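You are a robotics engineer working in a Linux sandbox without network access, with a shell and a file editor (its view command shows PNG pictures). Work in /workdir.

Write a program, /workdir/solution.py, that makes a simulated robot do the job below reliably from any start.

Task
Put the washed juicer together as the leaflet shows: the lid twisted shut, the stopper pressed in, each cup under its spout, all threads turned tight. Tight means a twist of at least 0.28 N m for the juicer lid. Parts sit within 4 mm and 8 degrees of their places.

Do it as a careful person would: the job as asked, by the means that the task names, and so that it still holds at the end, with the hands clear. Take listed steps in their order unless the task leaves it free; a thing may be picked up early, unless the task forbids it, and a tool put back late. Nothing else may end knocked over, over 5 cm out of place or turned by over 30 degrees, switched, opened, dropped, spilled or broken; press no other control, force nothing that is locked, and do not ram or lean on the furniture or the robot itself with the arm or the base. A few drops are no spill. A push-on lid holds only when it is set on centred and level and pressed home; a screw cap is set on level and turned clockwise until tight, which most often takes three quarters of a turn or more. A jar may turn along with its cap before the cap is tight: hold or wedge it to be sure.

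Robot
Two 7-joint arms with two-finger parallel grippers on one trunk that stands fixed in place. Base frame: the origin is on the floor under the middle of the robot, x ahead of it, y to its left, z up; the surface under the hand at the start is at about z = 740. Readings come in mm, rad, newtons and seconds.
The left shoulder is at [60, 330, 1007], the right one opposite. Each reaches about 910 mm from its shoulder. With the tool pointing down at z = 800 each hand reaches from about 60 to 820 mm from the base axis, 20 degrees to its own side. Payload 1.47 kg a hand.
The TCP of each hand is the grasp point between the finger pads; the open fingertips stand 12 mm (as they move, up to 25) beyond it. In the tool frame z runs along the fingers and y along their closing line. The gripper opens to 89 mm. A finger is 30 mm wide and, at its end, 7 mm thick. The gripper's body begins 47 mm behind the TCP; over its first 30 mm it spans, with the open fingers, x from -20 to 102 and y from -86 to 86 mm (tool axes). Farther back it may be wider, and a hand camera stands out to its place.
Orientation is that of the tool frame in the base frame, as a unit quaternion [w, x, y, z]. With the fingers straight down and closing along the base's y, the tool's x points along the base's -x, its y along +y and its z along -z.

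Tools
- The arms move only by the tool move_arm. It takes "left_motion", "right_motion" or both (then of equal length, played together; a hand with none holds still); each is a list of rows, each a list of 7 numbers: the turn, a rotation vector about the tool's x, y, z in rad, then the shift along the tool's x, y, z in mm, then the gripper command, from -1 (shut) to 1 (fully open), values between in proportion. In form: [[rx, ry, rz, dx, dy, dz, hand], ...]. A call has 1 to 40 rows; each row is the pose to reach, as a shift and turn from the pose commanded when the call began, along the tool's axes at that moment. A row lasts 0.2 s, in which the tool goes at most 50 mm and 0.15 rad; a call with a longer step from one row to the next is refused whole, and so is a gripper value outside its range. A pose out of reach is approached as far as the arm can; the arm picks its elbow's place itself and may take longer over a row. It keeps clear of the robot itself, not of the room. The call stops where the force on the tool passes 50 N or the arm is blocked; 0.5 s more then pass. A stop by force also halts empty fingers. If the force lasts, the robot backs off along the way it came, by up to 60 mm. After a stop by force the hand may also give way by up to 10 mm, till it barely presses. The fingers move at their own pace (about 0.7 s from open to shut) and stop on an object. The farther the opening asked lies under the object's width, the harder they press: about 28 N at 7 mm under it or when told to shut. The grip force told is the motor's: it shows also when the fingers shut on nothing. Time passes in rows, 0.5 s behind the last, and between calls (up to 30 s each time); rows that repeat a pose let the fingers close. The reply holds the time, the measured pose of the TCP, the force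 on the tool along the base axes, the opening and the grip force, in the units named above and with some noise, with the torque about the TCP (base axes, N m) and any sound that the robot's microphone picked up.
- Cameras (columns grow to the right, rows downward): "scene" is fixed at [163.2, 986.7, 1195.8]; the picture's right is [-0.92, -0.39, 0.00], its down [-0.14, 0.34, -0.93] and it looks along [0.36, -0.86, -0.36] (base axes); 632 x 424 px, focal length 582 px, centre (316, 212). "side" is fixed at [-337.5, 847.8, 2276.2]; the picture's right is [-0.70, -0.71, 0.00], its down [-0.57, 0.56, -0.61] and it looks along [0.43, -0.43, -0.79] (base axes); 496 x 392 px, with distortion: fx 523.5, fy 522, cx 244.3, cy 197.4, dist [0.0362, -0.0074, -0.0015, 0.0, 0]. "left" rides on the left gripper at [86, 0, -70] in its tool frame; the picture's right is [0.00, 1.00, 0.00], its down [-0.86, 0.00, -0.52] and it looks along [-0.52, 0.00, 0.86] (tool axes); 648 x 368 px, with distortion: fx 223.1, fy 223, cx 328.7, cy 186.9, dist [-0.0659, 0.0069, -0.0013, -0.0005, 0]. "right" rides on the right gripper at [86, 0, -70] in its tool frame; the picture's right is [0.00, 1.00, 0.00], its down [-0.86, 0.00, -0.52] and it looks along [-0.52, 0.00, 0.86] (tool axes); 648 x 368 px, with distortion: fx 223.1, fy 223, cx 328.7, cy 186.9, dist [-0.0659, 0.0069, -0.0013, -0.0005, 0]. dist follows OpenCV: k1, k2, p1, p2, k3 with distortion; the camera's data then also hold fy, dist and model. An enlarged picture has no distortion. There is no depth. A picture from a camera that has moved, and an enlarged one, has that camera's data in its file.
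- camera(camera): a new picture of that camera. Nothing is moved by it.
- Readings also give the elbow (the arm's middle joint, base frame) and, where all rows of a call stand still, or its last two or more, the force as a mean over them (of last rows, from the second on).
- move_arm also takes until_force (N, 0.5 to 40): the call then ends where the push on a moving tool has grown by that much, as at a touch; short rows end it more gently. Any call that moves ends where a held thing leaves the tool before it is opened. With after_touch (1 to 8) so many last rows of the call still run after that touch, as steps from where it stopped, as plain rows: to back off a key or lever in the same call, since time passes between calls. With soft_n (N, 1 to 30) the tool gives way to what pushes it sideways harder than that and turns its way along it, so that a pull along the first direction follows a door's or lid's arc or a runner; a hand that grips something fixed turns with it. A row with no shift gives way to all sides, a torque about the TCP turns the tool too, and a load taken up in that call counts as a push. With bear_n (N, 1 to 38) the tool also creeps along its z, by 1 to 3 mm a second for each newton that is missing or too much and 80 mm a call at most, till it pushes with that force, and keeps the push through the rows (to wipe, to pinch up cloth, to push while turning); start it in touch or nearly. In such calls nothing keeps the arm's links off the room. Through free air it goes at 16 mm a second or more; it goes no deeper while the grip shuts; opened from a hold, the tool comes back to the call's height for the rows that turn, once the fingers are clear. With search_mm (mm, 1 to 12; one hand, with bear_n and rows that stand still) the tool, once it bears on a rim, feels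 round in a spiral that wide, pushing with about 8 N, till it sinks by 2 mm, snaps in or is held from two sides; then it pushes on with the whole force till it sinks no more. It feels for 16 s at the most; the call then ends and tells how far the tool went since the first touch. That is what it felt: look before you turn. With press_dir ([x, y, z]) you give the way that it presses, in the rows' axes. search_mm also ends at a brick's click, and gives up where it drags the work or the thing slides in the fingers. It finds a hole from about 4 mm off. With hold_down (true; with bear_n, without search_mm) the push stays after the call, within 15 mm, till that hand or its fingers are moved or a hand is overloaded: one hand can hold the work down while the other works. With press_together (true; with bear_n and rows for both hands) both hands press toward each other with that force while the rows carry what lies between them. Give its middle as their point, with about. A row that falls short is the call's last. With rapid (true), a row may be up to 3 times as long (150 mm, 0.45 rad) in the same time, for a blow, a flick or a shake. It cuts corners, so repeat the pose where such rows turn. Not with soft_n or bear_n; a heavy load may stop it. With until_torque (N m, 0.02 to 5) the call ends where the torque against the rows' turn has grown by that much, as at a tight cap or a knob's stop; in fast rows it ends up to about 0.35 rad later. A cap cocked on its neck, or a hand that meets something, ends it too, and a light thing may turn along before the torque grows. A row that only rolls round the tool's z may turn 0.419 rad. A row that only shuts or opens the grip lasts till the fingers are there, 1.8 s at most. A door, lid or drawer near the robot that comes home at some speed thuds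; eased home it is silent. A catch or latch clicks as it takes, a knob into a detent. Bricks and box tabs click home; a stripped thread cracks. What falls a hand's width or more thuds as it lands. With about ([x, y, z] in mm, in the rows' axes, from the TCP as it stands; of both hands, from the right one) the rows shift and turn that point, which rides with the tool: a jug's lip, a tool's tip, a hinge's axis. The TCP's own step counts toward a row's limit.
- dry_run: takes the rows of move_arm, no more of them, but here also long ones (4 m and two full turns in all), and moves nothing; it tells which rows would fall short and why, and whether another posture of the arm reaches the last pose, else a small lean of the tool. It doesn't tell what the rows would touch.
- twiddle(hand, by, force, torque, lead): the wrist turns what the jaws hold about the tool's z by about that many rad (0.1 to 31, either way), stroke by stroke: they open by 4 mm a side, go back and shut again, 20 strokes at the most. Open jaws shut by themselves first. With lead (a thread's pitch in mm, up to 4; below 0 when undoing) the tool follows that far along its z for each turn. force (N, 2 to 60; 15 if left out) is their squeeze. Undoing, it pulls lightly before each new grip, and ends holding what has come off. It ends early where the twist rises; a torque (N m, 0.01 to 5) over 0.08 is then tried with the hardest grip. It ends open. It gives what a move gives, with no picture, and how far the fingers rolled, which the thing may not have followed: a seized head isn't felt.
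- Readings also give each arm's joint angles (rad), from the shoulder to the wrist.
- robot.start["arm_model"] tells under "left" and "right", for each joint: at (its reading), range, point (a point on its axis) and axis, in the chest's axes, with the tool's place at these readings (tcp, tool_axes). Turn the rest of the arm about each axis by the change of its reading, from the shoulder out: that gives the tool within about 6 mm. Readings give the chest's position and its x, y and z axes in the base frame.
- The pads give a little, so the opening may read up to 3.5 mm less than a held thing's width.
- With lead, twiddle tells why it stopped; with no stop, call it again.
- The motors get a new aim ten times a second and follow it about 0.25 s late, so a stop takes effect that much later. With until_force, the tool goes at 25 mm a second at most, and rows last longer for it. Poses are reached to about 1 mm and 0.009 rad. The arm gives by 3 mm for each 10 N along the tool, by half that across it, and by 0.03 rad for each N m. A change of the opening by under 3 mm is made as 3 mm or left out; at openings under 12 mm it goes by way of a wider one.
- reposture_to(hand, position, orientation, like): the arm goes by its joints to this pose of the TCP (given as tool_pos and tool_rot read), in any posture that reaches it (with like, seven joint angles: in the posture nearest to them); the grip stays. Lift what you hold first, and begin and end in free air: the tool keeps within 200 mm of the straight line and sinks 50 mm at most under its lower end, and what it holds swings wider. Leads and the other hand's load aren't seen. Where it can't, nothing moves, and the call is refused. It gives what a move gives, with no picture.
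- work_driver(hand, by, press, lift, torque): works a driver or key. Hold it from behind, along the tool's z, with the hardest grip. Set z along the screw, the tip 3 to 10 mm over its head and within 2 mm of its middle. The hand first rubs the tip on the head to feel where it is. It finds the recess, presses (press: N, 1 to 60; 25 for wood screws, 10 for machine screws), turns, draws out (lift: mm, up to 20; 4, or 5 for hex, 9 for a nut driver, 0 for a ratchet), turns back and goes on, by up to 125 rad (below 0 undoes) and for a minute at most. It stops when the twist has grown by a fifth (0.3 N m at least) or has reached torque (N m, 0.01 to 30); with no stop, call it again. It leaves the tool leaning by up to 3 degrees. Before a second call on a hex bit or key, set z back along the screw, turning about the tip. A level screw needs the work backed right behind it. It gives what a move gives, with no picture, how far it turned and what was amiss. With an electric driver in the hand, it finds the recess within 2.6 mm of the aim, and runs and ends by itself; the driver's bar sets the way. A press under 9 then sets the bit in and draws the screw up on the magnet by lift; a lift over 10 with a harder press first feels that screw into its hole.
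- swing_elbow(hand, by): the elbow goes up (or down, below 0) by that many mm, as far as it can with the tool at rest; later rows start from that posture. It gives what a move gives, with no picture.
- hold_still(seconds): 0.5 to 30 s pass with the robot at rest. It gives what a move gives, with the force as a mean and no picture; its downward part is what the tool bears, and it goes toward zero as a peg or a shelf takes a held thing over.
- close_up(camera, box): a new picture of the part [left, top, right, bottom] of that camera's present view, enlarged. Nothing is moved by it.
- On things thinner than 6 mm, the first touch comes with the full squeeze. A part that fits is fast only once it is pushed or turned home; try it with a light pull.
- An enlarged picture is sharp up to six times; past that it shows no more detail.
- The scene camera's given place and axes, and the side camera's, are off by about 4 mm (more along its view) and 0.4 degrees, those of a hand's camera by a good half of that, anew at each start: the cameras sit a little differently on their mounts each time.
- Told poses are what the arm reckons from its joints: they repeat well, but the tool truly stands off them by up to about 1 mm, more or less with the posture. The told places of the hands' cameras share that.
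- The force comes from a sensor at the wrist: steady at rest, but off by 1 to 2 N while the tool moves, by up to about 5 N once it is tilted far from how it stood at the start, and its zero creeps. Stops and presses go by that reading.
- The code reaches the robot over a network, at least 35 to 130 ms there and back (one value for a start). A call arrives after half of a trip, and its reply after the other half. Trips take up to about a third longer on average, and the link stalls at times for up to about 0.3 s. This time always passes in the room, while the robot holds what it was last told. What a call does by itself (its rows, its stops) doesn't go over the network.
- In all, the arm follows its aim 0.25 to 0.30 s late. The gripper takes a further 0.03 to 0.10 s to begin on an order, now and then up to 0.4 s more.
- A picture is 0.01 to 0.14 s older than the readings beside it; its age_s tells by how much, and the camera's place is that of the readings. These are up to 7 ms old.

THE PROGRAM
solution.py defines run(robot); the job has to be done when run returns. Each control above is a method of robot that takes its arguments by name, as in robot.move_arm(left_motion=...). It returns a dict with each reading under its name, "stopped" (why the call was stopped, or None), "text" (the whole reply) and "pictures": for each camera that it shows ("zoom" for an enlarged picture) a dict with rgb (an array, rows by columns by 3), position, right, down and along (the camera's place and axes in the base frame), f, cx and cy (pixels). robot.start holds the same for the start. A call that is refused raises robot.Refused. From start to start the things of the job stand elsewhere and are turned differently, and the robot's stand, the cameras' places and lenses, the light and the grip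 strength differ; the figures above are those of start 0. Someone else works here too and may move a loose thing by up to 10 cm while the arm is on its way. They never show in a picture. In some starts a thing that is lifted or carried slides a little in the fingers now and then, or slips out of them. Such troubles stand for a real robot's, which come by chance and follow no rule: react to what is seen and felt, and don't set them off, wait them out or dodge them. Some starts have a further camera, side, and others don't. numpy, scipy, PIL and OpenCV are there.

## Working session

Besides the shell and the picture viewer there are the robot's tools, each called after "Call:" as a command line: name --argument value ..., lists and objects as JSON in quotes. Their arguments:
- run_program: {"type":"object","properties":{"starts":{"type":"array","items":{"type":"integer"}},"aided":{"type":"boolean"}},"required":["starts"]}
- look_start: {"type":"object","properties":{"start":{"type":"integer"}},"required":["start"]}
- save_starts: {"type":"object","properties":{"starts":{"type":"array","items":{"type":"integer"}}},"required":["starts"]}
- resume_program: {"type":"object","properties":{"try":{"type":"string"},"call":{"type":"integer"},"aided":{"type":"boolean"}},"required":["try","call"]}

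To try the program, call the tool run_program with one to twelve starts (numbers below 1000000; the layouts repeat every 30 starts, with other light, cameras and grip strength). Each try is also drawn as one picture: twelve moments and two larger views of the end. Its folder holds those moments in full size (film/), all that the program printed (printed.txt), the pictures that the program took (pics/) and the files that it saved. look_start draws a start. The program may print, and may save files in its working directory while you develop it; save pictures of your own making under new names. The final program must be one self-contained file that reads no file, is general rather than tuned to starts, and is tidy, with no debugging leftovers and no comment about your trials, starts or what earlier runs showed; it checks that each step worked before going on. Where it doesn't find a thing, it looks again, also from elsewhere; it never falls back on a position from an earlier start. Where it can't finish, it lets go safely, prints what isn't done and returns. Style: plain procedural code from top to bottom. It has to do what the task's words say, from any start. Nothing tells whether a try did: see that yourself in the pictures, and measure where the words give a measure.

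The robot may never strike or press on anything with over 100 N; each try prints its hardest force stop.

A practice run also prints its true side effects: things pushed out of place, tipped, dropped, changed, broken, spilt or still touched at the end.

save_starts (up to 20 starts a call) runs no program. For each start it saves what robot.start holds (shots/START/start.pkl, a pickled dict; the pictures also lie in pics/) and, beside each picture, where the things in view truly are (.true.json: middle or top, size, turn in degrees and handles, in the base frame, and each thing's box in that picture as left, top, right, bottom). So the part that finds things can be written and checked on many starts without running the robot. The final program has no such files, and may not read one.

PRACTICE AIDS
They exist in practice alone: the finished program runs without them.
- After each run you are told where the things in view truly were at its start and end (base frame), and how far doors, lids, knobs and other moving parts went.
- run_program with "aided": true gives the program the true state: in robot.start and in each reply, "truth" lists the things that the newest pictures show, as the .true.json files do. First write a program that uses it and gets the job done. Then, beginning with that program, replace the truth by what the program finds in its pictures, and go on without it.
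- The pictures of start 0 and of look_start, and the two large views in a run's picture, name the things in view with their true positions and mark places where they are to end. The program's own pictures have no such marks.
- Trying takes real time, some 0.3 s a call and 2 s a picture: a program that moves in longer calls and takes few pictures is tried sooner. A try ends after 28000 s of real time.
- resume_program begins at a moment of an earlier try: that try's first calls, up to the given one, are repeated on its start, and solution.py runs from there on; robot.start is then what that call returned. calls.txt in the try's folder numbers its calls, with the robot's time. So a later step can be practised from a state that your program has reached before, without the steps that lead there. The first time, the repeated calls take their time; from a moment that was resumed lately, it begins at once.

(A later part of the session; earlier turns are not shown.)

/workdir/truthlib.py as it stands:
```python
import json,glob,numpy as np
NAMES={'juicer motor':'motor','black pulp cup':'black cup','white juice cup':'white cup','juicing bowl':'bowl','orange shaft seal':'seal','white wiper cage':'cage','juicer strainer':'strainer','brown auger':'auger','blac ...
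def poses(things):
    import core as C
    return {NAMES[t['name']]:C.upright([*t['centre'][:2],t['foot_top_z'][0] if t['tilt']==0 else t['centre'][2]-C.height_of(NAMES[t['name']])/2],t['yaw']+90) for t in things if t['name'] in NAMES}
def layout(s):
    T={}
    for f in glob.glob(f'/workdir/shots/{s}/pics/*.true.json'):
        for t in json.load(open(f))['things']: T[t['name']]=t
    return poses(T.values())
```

```bash
cd /workdir; sed -n '/\[34[6-9]\]/,/\[399\]/p' runs/035_start1/dev.txt | grep -v "check_load\|find_stack" | cut -c1-400 | head -80; cat dev.py | head -150
```

```text
[349] load_on<insert<fit_part left foot 905.9 F [ 0.4 -1.1  2. ] Tz -0.04
[350] feel_way<insert<fit_part left {'until_force': 3} foot 905.5 F [ 1.  -1.2  0.7] Tz -0.05 op 25.2 stopped in row 4 (left hand): touch
[351] bear<insert<fit_part left {'bear_n': 8, 'search_mm': 4} foot 893.6 F [ 1.  -1.   0.7] Tz -0.03 op 25.2 the left tool went since the first touch: [0.2, 0.6, -11.8] / stopped in row 2 (left hand): it sank and bears again, or is held from two sides
[352] load_on<unload<insert left foot 893.6 F [ 0.7 -0.5  0.4] Tz -0.04
[366] load_on<insert<fit_part left foot 905.6 F [ 0.5 -0.3  0.3] Tz -0.08
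[367] feel_way<insert<fit_part left {'until_force': 3} foot 893.9 F [ 0.8 -0.7  0.5] Tz -0.05 op 24.8 stopped in row 11 (left hand): touch
[368] bear<insert<fit_part left {'bear_n': 8, 'search_mm': 4} foot 893.4 F [4.1 2.  7.9] Tz -0.01 op 25.2 the left tool went since the first touch: [-0.4, -1.7, 0.0]
[369] load_on<unload<insert left foot 893.4 F [3.8 2.2 8.1] Tz -0.01
[371] load_on<unload<insert left foot 893.5 F [2.6 1.3 4.6] Tz -0.03
[373] load_on<unload<insert left foot 893.5 F [1.7 0.9 3.5] Tz -0.05
[375] load_on<unload<insert left foot 893.7 F [1.3 0.3 2.8] Tz -0.03
[377] load_on<unload<insert left foot 893.7 F [ 1.8 -0.   2.2] Tz -0.04
[392] load_on<insert<fit_part left foot 906.0 F [ 0.2 -1.1  3.5] Tz -0.04
[393] feel_way<insert<fit_part left {'until_force': 3} foot 905.9 F [-0.4 -0.8  1.1] Tz -0.04 op 25.2 stopped in row 3 (left hand): touch
[394] bear<insert<fit_part left {'bear_n': 8, 'search_mm': 4} foot 893.7 F [ 1.  -0.9  0.6] Tz -0.03 op 25.2 the left tool went since the first touch: [-1.8, 0.5, -12.2] / stopped in row 2 (left hand): it sank and bears again, or is held from two sides
[395] load_on<unload<insert left foot 893.8 F [ 0.7 -0.4  0.4] Tz -0.04
[397] load_on<unload<insert left foot 893.7 F [-0.6 -1.1  2.3] Tz -0.04
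[398] SETBACK gate it would not go in
[399] REFUSED reposture<follow_by_joints<travel reposture_to was refused: it found no way there; nothing moved
"""Development hooks: log views, fits and touches against the truth."""
import pickle, numpy as np, time, os, sys, traceback
np.set_printoptions(precision=1,suppress=True,linewidth=200)
import truthlib
from scipy.spatial.transform import Rotation as Rot
def six(T): return np.r_[T[:3,3],Rot.from_matrix(T[:3,:3]).as_rotvec(degrees=True)]
def hook(C):
    W=C.world; S=dict(log=[],n=0,truth={},out=open('dev.txt','w'),fits=[],snap={},seen={},inhand={},elbow=dict(left=(0,0),right=(0,0)),tilt={},rawall={})
    def say(*a): print(f"[{S['n']}]",*a,file=S['out'],flush=True)
    S['say']=say
    def caller(d=2): return sys._getframe(d).f_code.co_name
    def chain(): 
        f=sys._getframe(2); o=[]
        while f and len(o)<3:
            if f.f_code.co_name not in('play','call','<genexpr>','wrapped','fit','look','<lambda>'): o.append(f.f_code.co_name)
            f=f.f_back
        return '<'.join(o)
    call0=C.call
    T0=time.time()
    def call(control,**k):
        if S['n']>S.get('cap',1500) or time.time()-T0>1800: raise RuntimeError('dev cap')
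        try: r=call0(control,**k)
        except C.Refusal as e: say('REFUSED',chain(),str(e)[:200]); raise
        S['n']+=1
        if control=='reposture_to':
            h=k['hand']; d=np.abs(np.array(r[h+'_joint angles'])-k['like']).max(); txt=[l[:200] for l in r['text'].split('\n') if any(w in l for w in('stopped','heard','reach','left the','leant','short','block'))]
            if d>0.1 or txt: say('POSTURE',chain(),h,'off %.2f'%d,txt)
        if 'truth' in r:
            new=truthlib.poses(r['truth']); cur=S.get('cur')
            for h in C.HANDS:
                n=W['holding'][h]
                if not n: S['inhand'].pop(h,None); continue
                S['taken']=True
                for t in r['truth']:
                    if truthlib.NAMES.get(t['name'])==n:
                        now=np.r_[C.carried(C.inverse(C.tool(h)),np.array(t['centre'])),t['tilt']]; was=S['inhand'].setdefault(h,now)
                        if np.linalg.norm((now-was)[:3])>3: say('SLID',n,'tool frame',now-was,'base',C.tool(h)[:3,:3]@(now-was)[:3],'z',t['centre'][2],chain()); S['inhand'][h]=now
            for t in r['truth']:
                n=truthlib.NAMES.get(t['name'])
                if n and n in S['truth'] and not(n==cur and S.get('taken')):
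                    d=(new[n]-S['truth'][n])[:3,3]
                    if np.linalg.norm(d)>4: say('MOVED',n,d,'to',new[n][:3,3],'tilt',t['tilt'],'last seen at call',S['seen'].get(n),'during',cur,chain())
                if n: S['seen'][n]=S['n']
                if n and t['tilt']>12 and S['tilt'].get(n)!=t['tilt']: S['tilt'][n]=t['tilt']; say('TILTED',t)
            S['truth'].update(new); S['raw']=r['truth']; S.setdefault('rawall',{}).update({truthlib.NAMES.get(t['name']):t for t in r['truth']})
        if control=='close_up': S['pic']=r['pictures']['zoom']
        if control=='move_arm':
            h='left' if 'left_motion' in k else 'right'
            txt=[l for l in r['text'].split('\n') if any(w in l for w in('stopped','heard','reach','went','sank','left the','leant','felt','slid','drag','short','block'))]
            if len(k)>1 or txt:
                n=W['holding'][h]; ft=(C.tool(h)@W['load'])[2,3] if n else C.tool(h)[2,3]
                say(chain(),h,{a:b for a,b in k.items() if 'motion' not in a and a!='press_dir'},'foot' if n else 'tcp','%.1f'%ft,'F',np.array(r[h+'_force']),'Tz %.2f'%r[h+'_ft_torque'][2],'op %.1f'%r[h+'_opening'],' / '.join(t.replace('the force on the tool changed by as much as was asked','touch').split('; the commanded pose')[0][:200] for t in sorted(txt,key=lambda t:'heard' not in t)))
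        if control=='hold_still':
            for h in C.HANDS:
                if W['holding'][h]: say(chain(),h,'foot %.1f'%(C.tool(h)@W['load'])[2,3],'F',np.array(r[h+'_mean force']),'Tz %.2f'%r[h+'_ft_torque'][2])
        for h in C.HANDS:
            if h+'_elbow' in r: S['elbow'][h]=max(S['elbow'][h],(r[h+'_elbow'][1]*C.SIDE[h] if S['n']>4 else 0,S['n']))
        return r
    C.call=call
    look0=C.look
    def look(hand,pts):
        v=look0(hand,pts); p=S['pic']; v['id']=len(S['log'])
        S['log'].append(dict(tag=caller(),dist=C.carried(C.inverse(v['camera']),pts)[:,2].mean(),n=S['n'],hand=hand,pic={k:p[k] for k in('rgb','position','right','down','along','f','cx','cy')},tool={h:C.tool(h) for h in C.HANDS},opening={h:C.opening(h) for h in C.HANDS},mount=W['mount'][hand],truth=dict(S['truth']),raw=S.get('raw'),holding=dict(W['holding'])))
        return v
    C.look=look
    fit0=C.fit
    def fit(views,model,pose,spread,others,*a):
        F,m=fit0(views,model,pose,spread,others,*a); who=caller()
        if who in('fit_loose','fit_fallen'): who=caller(3)
        if who in('<listcomp>','fit_loose'): who=caller(4)
        if who in('<listcomp>',): who=caller(5)
        if who not in('hunt','hunt_fallen','examine'):
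            n=list(model)[0]; T=S['log'][views[-1]['id']]['truth'].get(n); P=F@model[n]; mid=C.carried(P,C.UP*C.height_of(n)/2)
            e='' if T is None else 'err %s yaw %.1f lean %.1f'%(np.r_[mid[:2],P[2,3]]-T[:3,3],C.wrap(C.yaw_of(P)-C.yaw_of(T)),C.lean_of(P))
            say(f'#{len(S["fits"])}',who,n,'mark %.2f'%m,'chg',six(C.inverse(pose)@F),e)
            S['fits'].append(dict(who=who,ids=[v['id'] for v in views],model=dict(model),pose=pose,spread=spread,others=dict(others),a=a,F=F,mark=m))
        return F,m
    C.fit=fit
    fp=C.fit_part
    def fit_part(name):
        say('=====',name,'t=%.0f'%W['reading']['time'],'wall %.0f'%(time.time()-T0)); S['cur']=name; S['taken']=False
        S['snap'][S['n']]={k:(dict(v) if isinstance(v,dict) else v) for k,v in W.items() if k not in('robot','reading')}
        try: return fp(name)
        except C.Setback as e: say('SETBACK',name,e); raise
    C.fit_part=fit_part
    pg=C.plan_grip
    def plan_grip(*a,**k):
        p=pg(*a,**k)
        if p: G=W['poses'][a[0]]@p['grasp']; say('plan',p['hand'],'heading %.0f tilt %.0f turn %.0f'%(C.yaw_of(G),C.lean_of(G),p['turn']))
        return p
    C.plan_grip=plan_grip
    pr=C.plan_aside
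    def plan_aside(*a,**k):
        p=pr(*a,**k)
        if p: G=W['poses'][a[0]]@p['grasp']; H=p['rest']@p['grasp']; say('RIGHTING',a[0],p['hand'],'width',p['width'],'from %.0f/%.0f to %.0f/%.0f'%(C.yaw_of(G),C.lean_of(G),C.yaw_of(H),C.lean_of(H)),'at',p['rest'][:3,3],'relay' if C.toppled(p['rest']) else 'upright')
        else: say('RIGHTING none',a[0])
        return p
    C.plan_aside=plan_aside
    ex=C.examine
    def examine(name,place):
        P,m=ex(name,place); t=[t for t in S.get('raw') or [] if truthlib.NAMES.get(t['name'])==name]
        S['fits'].append(dict(who='examine',ids=[len(S['log'])-2,len(S['log'])-1],model=C.alone(name),pose=P,place=place,spread=None,others=C.scene([name]),a=(),F=P,mark=m))
        T=S['rawall'].get(name)
        say(f'#{len(S["fits"])-1} EXAMINE',name,'at',place,'mark %.2f tilt %.0f'%(m,np.degrees(np.arccos(P[2,2]))),'' if T is None else ('true tilt',T['tilt'],'err',C.middle_of(name,P)-T['centre']))
        return P,m
    C.examine=examine
    su=C.set_aside
    def set_aside(name):
        try: su(name)
        except C.Setback as e: say('SETBACK set_aside',e); raise
    C.set_aside=set_aside
    def save():
        pickle.dump(dict(log=S['log'],fits=S['fits'],snap=S['snap'],worktop=W['worktop'],table=W['table']),open('log.pkl','wb'))
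    return S,save
def run(C,robot):
    S,save=hook(C)
    try: C.run(robot)
    except Exception: traceback.print_exc(file=sys.stdout)
    finally: S['say']('end',list(C.world['fitted']),'table',C.world['table'],'elbow',S['elbow']); save()
```

```bash
cd /workdir; cat stub.py; cat ed.py; cat ev.sh; cat ev2.sh; cat build.sh; for r in 035 032 031 030; do for d in runs/${r}_start*; do awk -v D=$d '/=====/{name=$3} /<insert<fit_part.*(until_force.: 3|search_mm)/{ if (name=="gate"||name=="stopper"||name=="pusher"||name=="seal") {for(i=1;i<=NF;i++) if($i=="foot") f=$(i+1); o[name]=o[name]" "f}} END{print D, "seal",o["seal"],"| stop",o["stopper"],"| gate",o["gate"],"| push",o["pusher"]}' $d/dev.txt; done; done 2>/dev/null
```

```text
import sys; sys.path.insert(0,'/workdir')
import core, dev
def run(robot): dev.run(core, robot)
def sub(f,*pairs):
    p='/workdir/src/'+[x for x in __import__('os').listdir('/workdir/src') if x.startswith(f)][0]; s=open(p).read()
    for a,b in zip(pairs[::2],pairs[1::2]):
        assert s.count(a)>=1,('missing',a)
        s=s.replace(a,b)
    open(p,'w').write(s)
def fn(f,name,new):
    """replace a top-level function"""
    import re
    p='/workdir/src/'+[x for x in __import__('os').listdir('/workdir/src') if x.startswith(f)][0]; s=open(p).read()
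    a=s.index('def '+name+'('); m=re.search(r'\n\n\n(?=\S)|\n*\Z',s[a:]); s=s[:a]+new.strip('\n')+s[a+m.start():]
    if not new.strip(): s=s.replace('\n\n\n\n\n\n','\n\n\n')
    open(p,'w').write(s)
for d in /workdir/runs/$1_start*; do echo "== $(basename $d)"; grep -h "SLID\|EXAMINE\|RIGHTING\|DROP\|REFUSED\|POSTURE\|MOVED\|TILTED\|SETBACK\|left the\|leant\|blocked\|out of reach\|thud\|crack\|^\[[0-9]*\] end" $d/dev.txt | sed -e "s/\['black cup.*\] table/table/" -e 's/; the commanded pose.*//' | cut -c1-${2:-220}; done
for d in /workdir/runs/$1_start*; do echo "== $(basename $d)"; grep -h "EXAMINE\|RIGHTING\|REFUSED\|SETBACK\|leant\|crack\|blocked\|^\[[0-9]*\] end" $d/dev.txt | grep -v "on purpose" | sed -e "s/('true tilt',/T/; s/, 'err', array(/ /; s/\['black cup.*\] table/table/" | awk '/RIGHTING/{k=$3 $4 $6; if(k==last) next; last=k} !/RIGHTING/{last=""} {print}' | cut -c1-140 | head -${2:-45}; done
cd /workdir; cat src/*.py > core.py
runs/035_start1 seal  877.0 | stop  892.7 | gate  905.5 893.6 893.9 893.4 905.9 893.7 | push 
runs/035_start11 seal  906.2 875.4 | stop  899.1 892.5 | gate  901.5 889.4 | push  980.2 977.8
runs/035_start2 seal  875.9 | stop  893.2 | gate  907.5 893.2 | push  1028.8 976.8
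runs/035_start26 seal  876.7 | stop  899.0 893.2 | gate  902.1 889.9 | push  980.4 979.0
runs/035_start27 seal  876.4 | stop  892.7 | gate  902.2 889.7 | push  1025.4 973.3
runs/035_start3 seal  876.8 | stop  893.0 | gate  902.7 890.2 | push  1025.3 977.7
runs/035_start5 seal  876.3 | stop  898.5 892.5 | gate  902.5 889.8 | push  980.7 973.7
runs/035_start6 seal  905.8 875.7 | stop  898.8 892.7 | gate  902.6 890.4 | push  981.1 980.9
runs/035_start7 seal  904.9 876.2 | stop  899.2 891.9 | gate  902.6 890.0 | push  1027.2 977.8
runs/035_start9 seal  905.3 876.2 | stop  897.9 892.4 | gate  901.9 889.4 | push  1029.7 978.0
runs/032_start11 seal  906.4 876.4 | stop  897.2 892.0 | gate  901.8 889.3 | push  979.9 977.8
runs/032_start13 seal  906.8 875.9 | stop  893.1 | gate  902.8 890.1 | push  980.4 978.7
runs/032_start17 seal  876.5 | stop  898.5 890.7 | gate  888.8 | push  1028.0 979.3
runs/032_start22 seal  890.5 875.9 | stop  898.2 892.2 | gate  889.0 | push  980.2 977.4
runs/032_start23 seal  908.7 877.3 | stop  893.4 | gate  889.7 | push  981.3 979.2
runs/032_start24 seal  905.5 876.6 | stop  899.8 894.1 | gate  905.8 893.3 | push  982.1 981.9
runs/032_start25 seal  877.0 | stop  899.1 893.4 | gate  892.5 | push  1029.9 977.1
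runs/032_start26 seal  876.2 | stop  898.9 892.9 | gate  901.4 889.0 | push  980.1 978.7
runs/032_start27 seal  876.7 | stop  893.1 | gate  902.2 889.7 | push  979.7 978.6
runs/032_start28 seal  909.7 877.4 | stop  892.9 | gate  890.3 | push  980.8 979.8
runs/032_start29 seal  905.6 875.2 | stop  892.2 | gate  888.8 | push  980.9 976.5
runs/032_start8 seal  877.6 | stop  893.4 | gate  903.0 890.4 | push  980.4 979.6
runs/031_start11 seal  876.5 | stop  893.1 | gate  901.7 889.4 | push 
runs/031_start13 seal  877.0 | stop  893.2 | gate  898.8 885.4 | push 
```

```bash
cd /workdir; for r in 035 032 030 029; do for d in runs/${r}_start*; do awk -v D=$(basename $d) '/=====/{name=$3} /<insert<fit_part.*(until_force.: 3|search_mm|until_torque)/{ for(i=1;i<=NF;i++) if($i=="foot") f=$(i+1); o[name]=o[name]" "int(f*10+.5)/10} END{print D, "cup",o["black"],o["white"],"| bowl",o["bowl"],"| cage",o["cage"],"| str",o["strainer"],"| aug",o["auger"],"| lid",o["lid"],"| hop",o["hopper"]}' $d/dev.txt; done; done 2>/dev/null
```

```text
035_start1 cup  749.8  750.6 | bowl  866.2 | cage  | str  | aug  | lid  | hop 
035_start11 cup  751.2  751.4 | bowl  873.6 866.2 | cage  884 | str  887.1 885.5 | aug  887 | lid  929 | hop  1013.2
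035_start2 cup  750.7  749.6 | bowl  873.4 866.7 | cage  883.2 | str  887.7 882 | aug  908 886.6 | lid  926.6 | hop  1027.5 1013.4
035_start26 cup  750.4  750.6 | bowl  865.6 | cage  883.3 | str  888.4 883.9 | aug  906.2 886.8 | lid  925.9 | hop  1028.3 1013.9
035_start27 cup  748.9  749.9 | bowl  864.3 | cage  883.5 | str  887.9 883.6 | aug  886.2 | lid  925 | hop  1029.5 1013.5
035_start3 cup  751.4  750.5 | bowl  872.2 865.6 | cage  884.4 | str  886.3 883.3 | aug  907.4 886.5 | lid  926.8 | hop  1029.3 1013.7
035_start5 cup  750  750.5 | bowl  864.7 | cage  885.9 | str  887.4 885 | aug  905.3 885.7 | lid  932 925.7 | hop  1028.2 1013.2
035_start6 cup  751.4  750.9 | bowl  866.3 | cage  885.5 | str  887.2 884.4 | aug  887.6 | lid  927.5 | hop  1029 1013.8
035_start7 cup  750  750.8 | bowl  871.8 865.6 | cage  883.6 | str  889.3 883.3 | aug  887.3 | lid  926.5 | hop  1027.9 1013.5
035_start9 cup  750.5  750.3 | bowl  865.1 | cage  927.8 883 | str  886.9 883.5 | aug  906.7 886.5 | lid  926.2 | hop  1027.2 1013.1
032_start11 cup  750.8  750.7 | bowl  871.4 864.8 | cage  927.7 883.7 | str  887.4 885.6 | aug  886.4 | lid  926.2 | hop  1031.3 1032 1031 1015.3
032_start13 cup  750.7  750.9 | bowl  865.2 | cage  883.3 | str  887.6 884.9 | aug  886.7 | lid  925.8 | hop  1014.8
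032_start17 cup  750.5  748.9 | bowl  864.9 | cage  883.6 | str  887.3 881.7 | aug  906.1 886 | lid  925.4 | hop  1028.4 1012.3
032_start22 cup  749.9  750.2 | bowl  865.1 | cage  925.1 885.7 | str  887.2 883 | aug  888.3 887.9 | lid  925.1 | hop  1013.2
032_start23 cup  750.6  751.1 | bowl  865.6 | cage  884.2 | str  887.9 885.3 | aug  906.4 885.8 | lid  926 | hop  1028.4 1014
032_start24 cup  750.5  751.1 | bowl  865.6 | cage  884.2 | str  888.1 883.9 | aug  906.5 886.5 | lid  926.2 | hop  1028.4 1015
032_start25 cup  750.3  751 | bowl  874.4 870.8 870.8 870.9 870.9 871.6 864.9 | cage  928.6 883.2 | str  887.1 877.2 | aug  906.7 886.3 | lid  927.5 | hop  1029 1013.7
032_start26 cup  749.4  750.8 | bowl  864 | cage  884.2 | str  887.5 883.5 | aug  907.3 900 895.7 891.8 891.9 907 885.8 | lid  924.8 | hop  1029 1013.3
032_start27 cup  750.2  750.4 | bowl  864.3 | cage  884.3 | str  886.9 884.8 | aug  899.4 898.7 898.7 898.5 898.5 898.9 898.9 899 899 899 899.3 899.3 899 899 899 886 | lid  925.2 | hop  1028.2 1014.6
032_start28 cup  750.4  750.8 | bowl  867.6 | cage  885.7 | str  888.3 885.1 | aug  888.6 | lid  928.5 | hop  1028 1013.2
032_start29 cup  750.5  749.7 | bowl  865.2 | cage  883.6 | str  887 883.9 | aug  886.6 | lid  926.2 | hop  1026.5 1012.8
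032_start8 cup  751.1  751.7 | bowl  866 | cage  885.2 | str  888.2 885 | aug  907.4 901.8 894.6 891.3 891 | lid  926.4 | hop  1013.6
029_start0 cup  749.7  | bowl  864.7 | cage  883 | str  | aug  907.6 906.4 898.9 891.3 891.2 906.7 906.6 899.8 894.1 894 907.9 907 899.2 892.8 892.7 907.1 906.1 900.5 894.6 894.5 908.3 906.9 899.2 893.6 893.5 907.5 907.1 899.7 895 894.8 907.5 906.4 895.3 886.2 | lid  925.3 | hop  1012.8
029_start14 cup  750  750.5 | bowl  865.2 | cage  884.5 | str  887 884.4 | aug  907.2 905.9 885.6 | lid  925.8 | hop  1013.3
029_start17 cup  751.2  | bowl  867.1 | cage  885 | str  | aug  902 898.1 898.8 899.7 901.1 901.4 898.3 897.6 898.2 898.2 901.6 900.8 900.6 900.7 900.5 907.2 905.7 901.6 898.9 898.8 901.4 900.5 900.5 900.3 900.5 900.5 900.3 900.3 900.4 900.5 909 905.2 901.1 901.2 901.1 912 905.3 905.2 905.3 896.3 912.2 905.1 904.8 905 899.5 907.8 904.5 901 899.7 899.6 910.6 904.9 902.1 899.1 899 911.9 907.7 911.1 911.3 911.3 906.9 906 900.5 897.9 897.8 899.8 894.1 892.9 892.8 893 889.8 889.8 890 889.8 | lid  936 930.4 930.6 930 930.5 930.3 931.8 930.5 930.3 930.3 929.6 932.3 929.9 930.2 933.1 932.9 931 930.6 930.9 930.6 930.8 930.6 930.8 930 930.9 930 930.7 930.6 930.9 930.5 930.6 930.3 930.5 929.8 930.1 927.1 930 931.7 930.3 929.3 928.5 929.9 930.3 927 | hop  1028.1 1012.4
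```

```bash
cd /workdir; for d in 032_start8 032_start26 032_start27; do echo $d; awk '/=====/{p=index($0,"===== auger")} p' runs/$d/dev.txt | grep -v "load_on\|plan " | cut -c1-260; done
```

```text
032_start8
[420] ===== auger t=545 wall 758
[428] #150 sight auger mark 0.65 chg [-0.1 -2.7 -0.   0.   0.  -3.1] err [ 0.8 -0.1  0.5] yaw 12.3 lean 0.0
[431] #151 take auger mark 0.63 chg [ 0.1 -0.  -0.2  0.   0.  -0.4] err [ 0.9 -0.1  0.3] yaw 11.8 lean 0.0
[435] feel_way<take<fit_part left {'until_force': 6} tcp 836.8 F [ 0.3 -0.2  0.1] Tz 0.03 op 33.6 
[442] #152 check_load auger mark 0.57 chg [-0.2 -0.1 -0.2  0.   0.1 -0. ] err [1.4 0.5 0.5] yaw 12.1 lean 0.1
[442] #153 check_load auger mark 0.56 chg [-1.2 -0.2 -2.8  0.   0.6 -0. ] err [ 0.9  0.7 -0.8] yaw 12.1 lean 0.6
[442] #154 check_load auger mark 0.30 chg [-2.  -0.1 -1.7  0.  -0.7  0. ] err [-1.   0.9 -6. ] yaw 12.1 lean 0.7
[442] #155 check_load auger mark 0.28 chg [-2.9  0.1 -2.  -0.  -1.7  0. ] err [-2.9  1.  -9.6] yaw 12.1 lean 1.7
[443] #156 find_stack motor mark 0.45 chg [0.3 0.8 0.  0.  0.  0.3] err [0.9 1.  0.5] yaw 0.6 lean 0.0
[444] #157 find_stack motor mark 0.32 chg [ 0.2 -0.5  0.   0.   0.  -0. ] err [1.1 0.5 0.5] yaw 0.6 lean 0.0
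[448] feel_way<insert<fit_part left {'until_force': 6} foot 922.4 F [ 0.  -0.1 -0.8] Tz 0.03 op 20.1 
[449] #158 check_load auger mark 0.53 chg [ 0.3 -0.1 -0.2  0.   0.9 -0. ] err [2.  0.6 0.7] yaw 12.8 lean 0.9
[449] #159 check_load auger mark 0.47 chg [-0.6 -0.2 -2.8  0.   1.3 -0. ] err [ 1.4  0.7 -0.8] yaw 12.8 lean 1.3
[449] #160 check_load auger mark 0.27 chg [-1.8 -0.3 -1.5  0.  -0.7  0. ] err [-1.6  1.3 -6. ] yaw 12.8 lean 0.7
[449] #161 check_load auger mark 0.27 chg [-2.8  0.1 -1.8  0.  -1.5  0. ] err [-3.3  1.2 -9.7] yaw 12.8 lean 1.5
[454] feel_way<insert<fit_part left {'until_force': 3} foot 907.4 F [ 0.8 -0.6 -0.5] Tz 0.02 op 20.1 stopped in row 9 (left hand): touch; the commanded pose now lies on the row's line, as far along as the tool got
[455] bear<insert<fit_part left {'bear_n': 8, 'search_mm': 4} foot 901.8 F [ 0.6 -0.3  0.2] Tz 0.06 op 20.1 the left tool went since the first touch: [1.8, 2.4, -5.4] / stopped in row 2 (left hand): it sank and bears again, or is held from two sides; the comma
[456] bear<insert<fit_part left {'bear_n': 4, 'until_torque': 0.1} foot 894.6 F [-0.5 -1.3  0.2] Tz -0.02 op 20.1 stopped in row 10 (left hand): the torque grew by the amount asked; the commanded pose is now the measured one
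[457] bear<insert<fit_part left {'bear_n': 4, 'until_torque': 0.1} foot 891.3 F [-0.2 -0.7  0.3] Tz 0.07 op 19.5 stopped in row 8 (left hand): the torque grew by the amount asked; the commanded pose is now the measured one
[458] bear<insert<fit_part left {'bear_n': 4, 'until_torque': 0.1} foot 891.0 F [-0.8 -0.8  0.5] Tz 0.08 op 19.5 stopped in row 4 (left hand): the torque grew by the amount asked; the commanded pose is now the measured one
[461] feel_way<let_go<fit_part left {'until_force': 10} tcp 1011.2 F [ 0.  -0.1  0.5] Tz 0.02 op 30.9 
[463] #162 find_stack motor mark 0.52 chg [ 0.3 -0.6  0.   0.   0.   0.2] err [1.2 0.4 0.5] yaw 0.9 lean 0.0
[464] #163 find_stack motor mark 0.21 chg [ 0. -0.  0.  0.  0.  0.] err [1.3 0.4 0.5] yaw 0.9 lean 0.0
[464] #164 check_seat auger mark 0.57 chg [-0.4  0.2  1.   0.   0.3 -0.5] err [1.  0.5 1.5] yaw 1.5 lean 0.3
032_start26
[420] ===== auger t=581 wall 813
[428] #150 sight auger mark 0.61 chg [-1.  -0.7 -0.2  0.   0.  -5.4] err [ 0.7 -0.9 -0.6] yaw 13.8 lean 0.0
[432] #151 take auger mark 0.60 chg [ 0.   0.1 -0.   0.   0.  -1.2] err [ 0.7 -0.8 -0.7] yaw 12.7 lean 0.0
[436] feel_way<take<fit_part left {'until_force': 6} tcp 835.9 F [0.2 1.  0.7] Tz 0.01 op 33.7 
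[443] #152 check_load auger mark 0.60 chg [ 0.4  0.   0.  -0.   0.4 -0. ] err [ 2.  -1.7 -0.9] yaw 11.7 lean 0.5
[443] #153 check_load auger mark 0.58 chg [-0.9 -0.1 -2.3  0.   0.5 -0. ] err [ 0.7 -1.4 -2.5] yaw 11.7 lean 0.6
[443] #154 check_load auger mark 0.31 chg [-2.  -0.4 -2.2  0.1 -0.3 -0. ] err [-1.  -0.9 -6.7] yaw 11.7 lean 0.2
[443] #155 check_load auger mark 0.25 chg [-2.6 -0.1 -1.7  0.  -1.2  0. ] err [ -2.5  -1.1 -11.2] yaw 11.7 lean 1.1
[444] #156 find_stack motor mark 0.48 chg [-0.1 -0.3  0.   0.   0.  -0. ] err [ 0.3 -1.9 -0.4] yaw -0.4 lean 0.0
[445] #157 find_stack motor mark 0.31 chg [ 0.3  0.1  0.   0.   0.  -0. ] err [ 0.6 -1.8 -0.4] yaw -0.4 lean 0.0
[449] feel_way<insert<fit_part left {'until_force': 6} foot 921.7 F [-0.2  1.1 -0.1] Tz 0.01 op 20.0 
[450] #158 check_load auger mark 0.53 chg [ 0.  -0.1 -0.1  0.   0.3 -0. ] err [ 2.6 -0.9 -0.2] yaw 12.7 lean 0.4
[450] #159 check_load auger mark 0.53 chg [-1.  -0.2 -2.8  0.   0.7 -0. ] err [ 2.  -0.8 -1.5] yaw 12.7 lean 0.8
[450] #160 check_load auger mark 0.26 chg [-2.1 -0.  -1.8 -0.  -0.7  0. ] err [-0.5 -0.8 -6.5] yaw 12.7 lean 0.7
[450] #161 check_load auger mark 0.21 chg [-3.  -0.  -1.8  0.  -1.5  0. ] err [ -2.   -0.7 -10.5] yaw 12.7 lean 1.4
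[455] feel_way<insert<fit_part left {'until_force': 3} foot 907.3 F [0.  0.8 0. ] Tz 0.00 op 20.0 stopped in row 8 (left hand): touch; the commanded pose now lies on the row's line, as far along as the tool got
[456] bear<insert<fit_part left {'bear_n': 8, 'search_mm': 4} foot 900.0 F [-0.2  0.7  1.3] Tz 0.06 op 20.0 the left tool went since the first touch: [4.2, 2.6, -6.1] / stopped in row 2 (left hand): it sank and bears again, or is held from two sides; the comma
[457] bear<insert<fit_part left {'bear_n': 4, 'until_torque': 0.1} foot 895.7 F [-0.7  0.6  1. ] Tz -0.03 op 20.0 stopped in row 11 (left hand): the torque grew by the amount asked; the commanded pose is now the measured one
[458] bear<insert<fit_part left {'bear_n': 4, 'until_torque': 0.1} foot 891.8 F [-0.3 -0.4  1.5] Tz 0.03 op 19.6 stopped in row 9 (left hand): the torque grew by the amount asked; the commanded pose is now the measured one
[459] bear<insert<fit_part left {'bear_n': 4, 'until_torque': 0.1} foot 891.9 F [-0.6  0.1  1.3] Tz 0.06 op 19.6 stopped in row 4 (left hand): the torque grew by the amount asked; the commanded pose is now the measured one
[464] #162 check_load auger mark 0.56 chg [-0.5  0.1 -0.1 -0.   0.  -0. ] err [ 1.3 -0.7 -1. ] yaw 5.9 lean 0.2
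[464] #163 check_load auger mark 0.54 chg [-1.6 -0.  -2.8 -0.   0.1 -0. ] err [ 0.3 -0.5 -2.3] yaw 5.9 lean 0.3
[464] #164 check_load auger mark 0.30 chg [-2.7 -0.3 -2.3  0.  -0.8 -0. ] err [-1.6  0.  -6.8] yaw 5.9 lean 0.7
[464] #165 check_load auger mark 0.25 chg [-3.3 -0.2 -2.3  0.  -1.4  0. ] err [ -2.8  -0.  -10.8] yaw 5.9 lean 1.3
[465] #166 find_stack motor mark 0.49 chg [0.3 0.6 0.  0.  0.  0. ] err [ 0.5 -1.2 -0.4] yaw -0.4 lean 0.0
[466] #167 find_stack motor mark 0.32 chg [0.4 0.4 0.  0.  0.  0. ] err [ 0.8 -0.8 -0.4] yaw -0.4 lean 0.0
[470] feel_way<insert<fit_part left {'until_force': 6} foot 921.6 F [ 0.1  0.9 -0.1] Tz 0.00 op 19.6 
[471] #168 check_load auger mark 0.53 chg [ 0.1 -0.1 -0.2  0.   0.3 -0. ] err [ 2.2 -1.2 -0.7] yaw 6.5 lean 0.3
[471] #169 check_load auger mark 0.51 chg [-1.  -0.2 -2.6  0.   0.8 -0. ] err [ 1.7 -1.1 -2.2] yaw 6.5 lean 0.7
[471] #170 check_load auger mark 0.33 chg [-3.4  0.1 -3.6 -0.  -0.3  0. ] err [-1.7 -1.  -5.2] yaw 6.5 lean 0.6
[471] #171 check_load auger mark 0.24 chg [-3.4  0.1 -2.1  0.  -1.4  0. ] err [ -2.9  -0.9 -10.7] yaw 6.5 lean 1.7
[476] feel_way<insert<fit_part left {'until_force': 3} foot 907.0 F [0.1 0.9 1.3] Tz 0.00 op 19.6 stopped in row 7 (left hand): touch; the commanded pose now lies on the row's line, as far along as the tool got
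[477] bear<insert<fit_part left {'bear_n': 8, 'search_mm': 4} foot 885.8 F [0.7 0.9 8.3] Tz 0.01 op 19.6 the left tool went since the first touch: [0.9, 1.0, -0.3]
[488] feel_way<let_go<fit_part left {'until_force': 10} tcp 1006.5 F [0.1 1.1 1. ] Tz 0.01 op 31.9 
[491] #172 find_stack motor mark 0.53 chg [ 0.3 -0.5  0.   0.   0.   0.1] err [ 0.8 -1.7 -0.4] yaw -0.2 lean 0.0
[492] #173 find_stack motor mark 0.48 chg [0.6 0.  0.  0.  0.  0. ] err [ 1.4 -1.6 -0.4] yaw -0.2 lean 0.0
[492] #174 check_seat auger mark 0.53 chg [-0.1  0.5  1.1 -0.1  0.3  0.5] err [ 1.5 -1.   0.7] yaw 5.1 lean 0.3
032_start27
[459] ===== auger t=607 wall 868
[467] #150 sight auger mark 0.68 chg [ 0.2 -1.8 -0.4  0.   0.  -1. ] err [-0.3  0.5 -0.8] yaw -2.0 lean 0.0
[470] #151 take auger mark 0.64 chg [-0.   0.1  0.1  0.   0.  -0.3] err [-0.3  0.6 -0.7] yaw -2.3 lean 0.0
[474] feel_way<take<fit_part left {'until_force': 6} tcp 838.5 F [-0.4 -0.2  0.2] Tz 0.01 op 35.1 
[481] #152 check_load auger mark 0.37 chg [ 0.1 -0.2 -0.   0.   0.   0. ] err [ 0.1  0.7 -0.6] yaw -2.2 lean 0.4
[481] #153 check_load auger mark 0.36 chg [-1.1 -0.2 -2.2  0.   0.6  0. ] err [-0.4  1.1 -2.8] yaw -2.1 lean 1.0
[481] #154 check_load auger mark 0.21 chg [-2.5 -0.2 -1.5  0.  -0.2  0. ] err [-1.8  2.  -7.6] yaw -2.2 lean 0.2
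[481] #155 check_load auger mark 0.20 chg [-3.9 -0.2 -1.1  0.  -0.9  0. ] err [ -3.1   2.8 -12.2] yaw -2.1 lean 0.5
[482] #156 find_stack motor mark 0.49 chg [ 0.6  1.   0.   0.   0.  -0.4] err [ 1.2  0.2 -0.3] yaw -0.7 lean 0.0
[483] #157 find_stack motor mark 0.33 chg [-0.2  0.4  0.   0.   0.  -0. ] err [ 1.   0.6 -0.3] yaw -0.7 lean 0.0
[486] feel_way<insert<fit_part left {'until_force': 6} foot 921.0 F [-0.5 -0.4 -1.4] Tz 0.01 op 19.6 
[487] #158 check_load auger mark 0.37 chg [ 0.1 -0.  -0.1  0.   0.2  0. ] err [ 0.6  0.1 -1. ] yaw -2.7 lean 0.3
[487] #159 check_load auger mark 0.36 chg [-1.1 -0.1 -2.3  0.   0.6 -0. ] err [-0.1  0.7 -3. ] yaw -2.7 lean 0.5
[487] #160 check_load auger mark 0.29 chg [-5.3 -0.1 -2.5 -0.  -1.3  0. ] err [-4.7  3.8 -7.4] yaw -2.7 lean 1.5
[487] #161 check_load auger mark 0.43 chg [-8.5 -0.  -3.3  0.  -1.8  0. ] err [ -7.5   5.6 -11.2] yaw -2.7 lean 1.9
[492] feel_way<insert<fit_part left {'until_force': 3} foot 899.4 F [-0.4 -0.5 -0.3] Tz 0.01 op 19.6 stopped in row 13 (left hand): touch; the commanded pose now lies on the row's line, as far along as the tool got
[493] bear<insert<fit_part left {'bear_n': 8, 'search_mm': 4} foot 898.7 F [ 0.2 -1.1  6.9] Tz 0.04 op 19.6 the left tool went since the first touch: [-0.7, 0.2, -0.5]
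[494] bear<insert<fit_part left {'bear_n': 4, 'until_torque': 0.1} foot 898.7 F [-1.2 -0.2  3.1] Tz 0.01 op 19.6 
[495] bear<insert<fit_part left {'bear_n': 4, 'until_torque': 0.1} foot 898.5 F [ 0.7 -1.7  3.6] Tz 0.03 op 19.6 
[496] bear<insert<fit_part left {'bear_n': 4, 'until_torque': 0.1} foot 898.5 F [-0.1 -0.9  3.1] Tz 0.03 op 19.6 
[505] #162 check_load auger mark 0.42 chg [ 0.3  0.1  0.2 -0.  -1.  -0. ] err [ -7.4   5.  -10.8] yaw -2.8 lean 1.2
[505] #163 check_load auger mark 0.41 chg [-1.7 -0.  -1.   0.  -2.1  0. ] err [ -9.8   6.8 -13.8] yaw -2.8 lean 2.2
[505] #164 check_load auger mark 0.41 chg [-3.3 -0.1 -2.3  0.  -2.3  0. ] err [-11.3   7.8 -16.8] yaw -2.8 lean 2.5
[505] #165 check_load auger mark 0.23 chg [-6.1 -0.1 -2.2  0.  -1.9  0. ] err [-12.7   8.8 -21.5] yaw -2.8 lean 2.0
[506] #166 find_stack motor mark 0.48 chg [-0.8  0.2  0.   0.   0.  -0.1] err [ 0.4  0.4 -0.3] yaw -0.8 lean 0.0
[507] #167 find_stack motor mark 0.25 chg [-0.3  0.   0.   0.   0.  -0. ] err [ 0.1  0.5 -0.3] yaw -0.8 lean 0.0
[511] feel_way<insert<fit_part left {'until_force': 6} foot 921.3 F [-0.2 -0.6 -1.2] Tz 0.02 op 19.6 
[512] #168 check_load auger mark 0.41 chg [ 0.5 -0.   0.1 -0.  -1.1  0. ] err [ -7.    5.6 -10.5] yaw -2.7 lean 1.4
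[512] #169 check_load auger mark 0.42 chg [-1.6 -0.1 -0.9  0.  -2.2  0. ] err [ -9.4   7.4 -13.8] yaw -2.7 lean 2.4
[512] #170 check_load auger mark 0.41 chg [-2.9 -0.1 -2.9  0.  -2.2  0. ] err [-10.5   8.1 -16.1] yaw -2.7 lean 2.4
[512] #171 check_load auger mark 0.23 chg [-5.9  0.1 -1.8 -0.  -1.7 -0. ] err [-12.    8.9 -21.9] yaw -2.7 lean 1.9
[517] feel_way<insert<fit_part left {'until_force': 3} foot 898.9 F [-0.3 -0.8  0.3] Tz 0.03 op 19.6 stopped in row 14 (left hand): touch; the commanded pose now lies on the row's line, as far along as the tool got
[518] bear<insert<fit_part left {'bear_n': 8, 'search_mm': 4} foot 898.9 F [-2.7 -1.3  6.5] Tz 0.07 op 19.6 the left tool went since the first touch: [0.9, 0.5, -0.1]
[519] SLID auger tool frame [-2.8  0.6 -1.   1. ] base [-3.  -0.5  0.2] z 951.0 bear<insert<fit_part
[519] bear<insert<fit_part left {'bear_n': 4, 'until_torque': 0.1} foot 899.0 F [-1.3  0.   3.2] Tz 0.02 op 19.6 
[520] bear<insert<fit_part left {'bear_n': 4, 'until_torque': 0.1} foot 899.0 F [-0.5 -1.1  3.5] Tz 0.04 op 19.6 
[521] bear<insert<fit_part left {'bear_n': 4, 'until_torque': 0.1} foot 899.0 F [-0.7 -0.8  2.7] Tz 0.03 op 19.6 
[529] #172 check_load auger mark 0.50 chg [ 0.6  0.   0.2 -0.  -0.6 -0. ] err [ -7.5   5.8 -10.7] yaw -2.7 lean 0.6
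[529] #173 check_load auger mark 0.49 chg [-1.3 -0.  -0.7  0.  -1.9  0. ] err [-10.    7.5 -14. ] yaw -2.7 lean 1.9
[529] #174 check_load auger mark 0.47 chg [-2.7 -0.  -2.4 -0.  -2.   0. ] err [-11.1   8.2 -16.7] yaw -2.7 lean 1.9
[529] #175 check_load auger mark 0.24 chg [-5.8  0.1 -1.7 -0.  -1.3 -0. ] err [-12.5   9.1 -22.2] yaw -2.7 lean 1.3
[530] #176 find_stack motor mark 0.47 chg [-0.5 -0.3  0.   0.   0.   0.2] err [-0.1  0.2 -0.3] yaw -0.6 lean 0.0
[531] #177 find_stack motor mark 0.25 chg [-0.2  0.1  0.   0.   0.   0. ] err [-0.3  0.2 -0.3] yaw -0.6 lean 0.0
[534] feel_way<insert<fit_part left {'until_force': 6} foot 920.6 F [-0.5 -0.7 -1.3] Tz 0.03 op 19.6 
[535] #178 check_load auger mark 0.43 chg [ 0.4 -0.   0.1 -0.  -0.7  0. ] err [ -7.2   5.  -11.9] yaw -2.3 lean 0.6
[535] #179 check_load auger mark 0.46 chg [-1.4 -0.1 -0.9  0.  -1.9  0. ] err [ -9.5   6.7 -15.2] yaw -2.3 lean 1.9
[535] #180 check_load auger mark 0.42 chg [-3.   0.  -2.5 -0.  -1.7 -0. ] err [-10.6   7.3 -18. ] yaw -2.3 lean 1.6
[535] #181 check_load auger mark 0.28 chg [-5.6 -0.1 -3.   0.  -1.9  0. ] err [-12.4   8.6 -22.1] yaw -2.3 lean 1.8
[540] feel_way<insert<fit_part left {'until_force': 3} foot 899.3 F [-0.3 -0.8  0.2] Tz 0.04 op 19.6 stopped in row 14 (left hand): touch; the commanded pose now lies on the row's line, as far along as the tool got
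[541] bear<insert<fit_part left {'bear_n': 8, 'search_mm': 4} foot 899.3 F [ 0.  -1.2  6.6] Tz 0.06 op 19.6 the left tool went since the first touch: [-0.3, 0.2, -0.1]
[542] bear<insert<fit_part left {'bear_n': 4, 'until_torque': 0.1} foot 899.0 F [-0.6 -0.7  2. ] Tz 0.03 op 19.6 
[543] bear<insert<fit_part left {'bear_n': 4, 'until_torque': 0.1} foot 899.0 F [ 0.  -0.8  2.9] Tz 0.03 op 19.6 
[544] bear<insert<fit_part left {'bear_n': 4, 'until_torque': 0.1} foot 899.0 F [-0.6 -0.8  2.5] Tz 0.02 op 19.6 
[548] SETBACK auger it would not go in
[553] feel_way<put_back<clear_hands left {'until_force': 3} foot 735.5 F [ 0.  -0.8 -1.2] Tz 0.03 op 19.6 
[555] feel_way<let_go<put_back left {'until_force': 10} tcp 859.1 F [-0.4 -0.6 -0.1] Tz 0.02 op 31.8 
[561] ===== auger t=827 wall 1185
[565] #182 sight auger mark 0.66 chg [ 9.1 -5.3 -0.3  0.   0.   1.4] err [-0.4  0.9 -1. ] yaw -2.0 lean 0.0
[568] #183 take auger mark 0.61 chg [ 0.   0.1  0.2  0.   0.  -0.1] err [-0.4  0.9 -0.8] yaw -2.0 lean 0.0
[571] feel_way<take<fit_part left {'until_force': 6} tcp 837.7 F [-0.4 -0.9 -0.1] Tz 0.03 op 33.7 
[578] #184 check_load auger mark 0.39 chg [-0.1  0.4 -0.  -0.  -0.  -0. ] err [ 0.2  0.9 -0.2] yaw -1.5 lean 0.1
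[578] #185 check_load auger mark 0.36 chg [-1.3  0.2 -2.  -0.   0.6 -0. ] err [-0.2  1.4 -2.4] yaw -1.5 lean 0.7
[578] #186 check_load auger mark 0.22 chg [-2.5  0.1 -1.3 -0.  -0.4 -0. ] err [-1.6  2.4 -7.3] yaw -1.5 lean 0.3
[578] #187 check_load auger mark 0.35 chg [-8.5  0.4 -3.2 -0.  -1.8 -0. ] err [ -7.8   6.1 -10.5] yaw -1.5 lean 1.7
[579] #188 find_stack motor mark 0.50 chg [ 0.8 -0.6  0.   0.   0.   0.1] err [ 0.6 -0.5 -0.3] yaw -0.5 lean 0.0
[580] #189 find_stack motor mark 0.33 chg [-0.   0.9  0.   0.   0.   0. ] err [ 0.6  0.4 -0.3] yaw -0.5 lean 0.0
[583] feel_way<insert<fit_part left {'until_force': 6} foot 921.9 F [-0.1 -0.8 -0.8] Tz 0.02 op 19.6 
[584] #190 check_load auger mark 0.39 chg [ 0.1  0.2 -0.1 -0.   0.2 -0. ] err [ 0.8  0.7 -0.5] yaw -1.6 lean 0.3
[584] #191 check_load auger mark 0.36 chg [-1.   0.  -2.3  0.   0.6 -0. ] err [ 0.2  1.2 -2.5] yaw -1.6 lean 0.6
[584] #192 check_load auger mark 0.14 chg [-2.4 -0.  -0.9 -0.  -0.7  0. ] err [-1.4  2.4 -8.1] yaw -1.6 lean 0.8
[584] #193 check_load auger mark 0.39 chg [-8.4  0.3 -3.3 -0.  -1.7 -0. ] err [ -7.3   5.9 -10.8] yaw -1.6 lean 1.7
[589] feel_way<insert<fit_part left {'until_force': 3} foot 886.0 F [ 0.6 -0.2  0.2] Tz 0.04 op 19.6 stopped in row 23 (left hand): touch; the commanded pose now lies on the row's line, as far along as the tool got
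[592] feel_way<let_go<fit_part left {'until_force': 10} tcp 1008.0 F [-0.4 -0.7 -0.3] Tz 0.02 op 31.8 
[594] #194 find_stack motor mark 0.49 chg [-0.5  0.5  0.   0.   0.  -0.2] err [ 0.2  0.1 -0.3] yaw -0.7 lean 0.0
[595] #195 find_stack motor mark 0.19 chg [ 0.2 -0.3  0.   0.   0.   0. ] err [ 0.3 -0.3 -0.3] yaw -0.7 lean 0.0
[595] #196 check_seat auger mark 0.57 chg [-0.2  0.3 -0.9  0.6  0.5  0. ] err [ 0.3 -0.1 -1.2] yaw -2.4 lean 0.8
```

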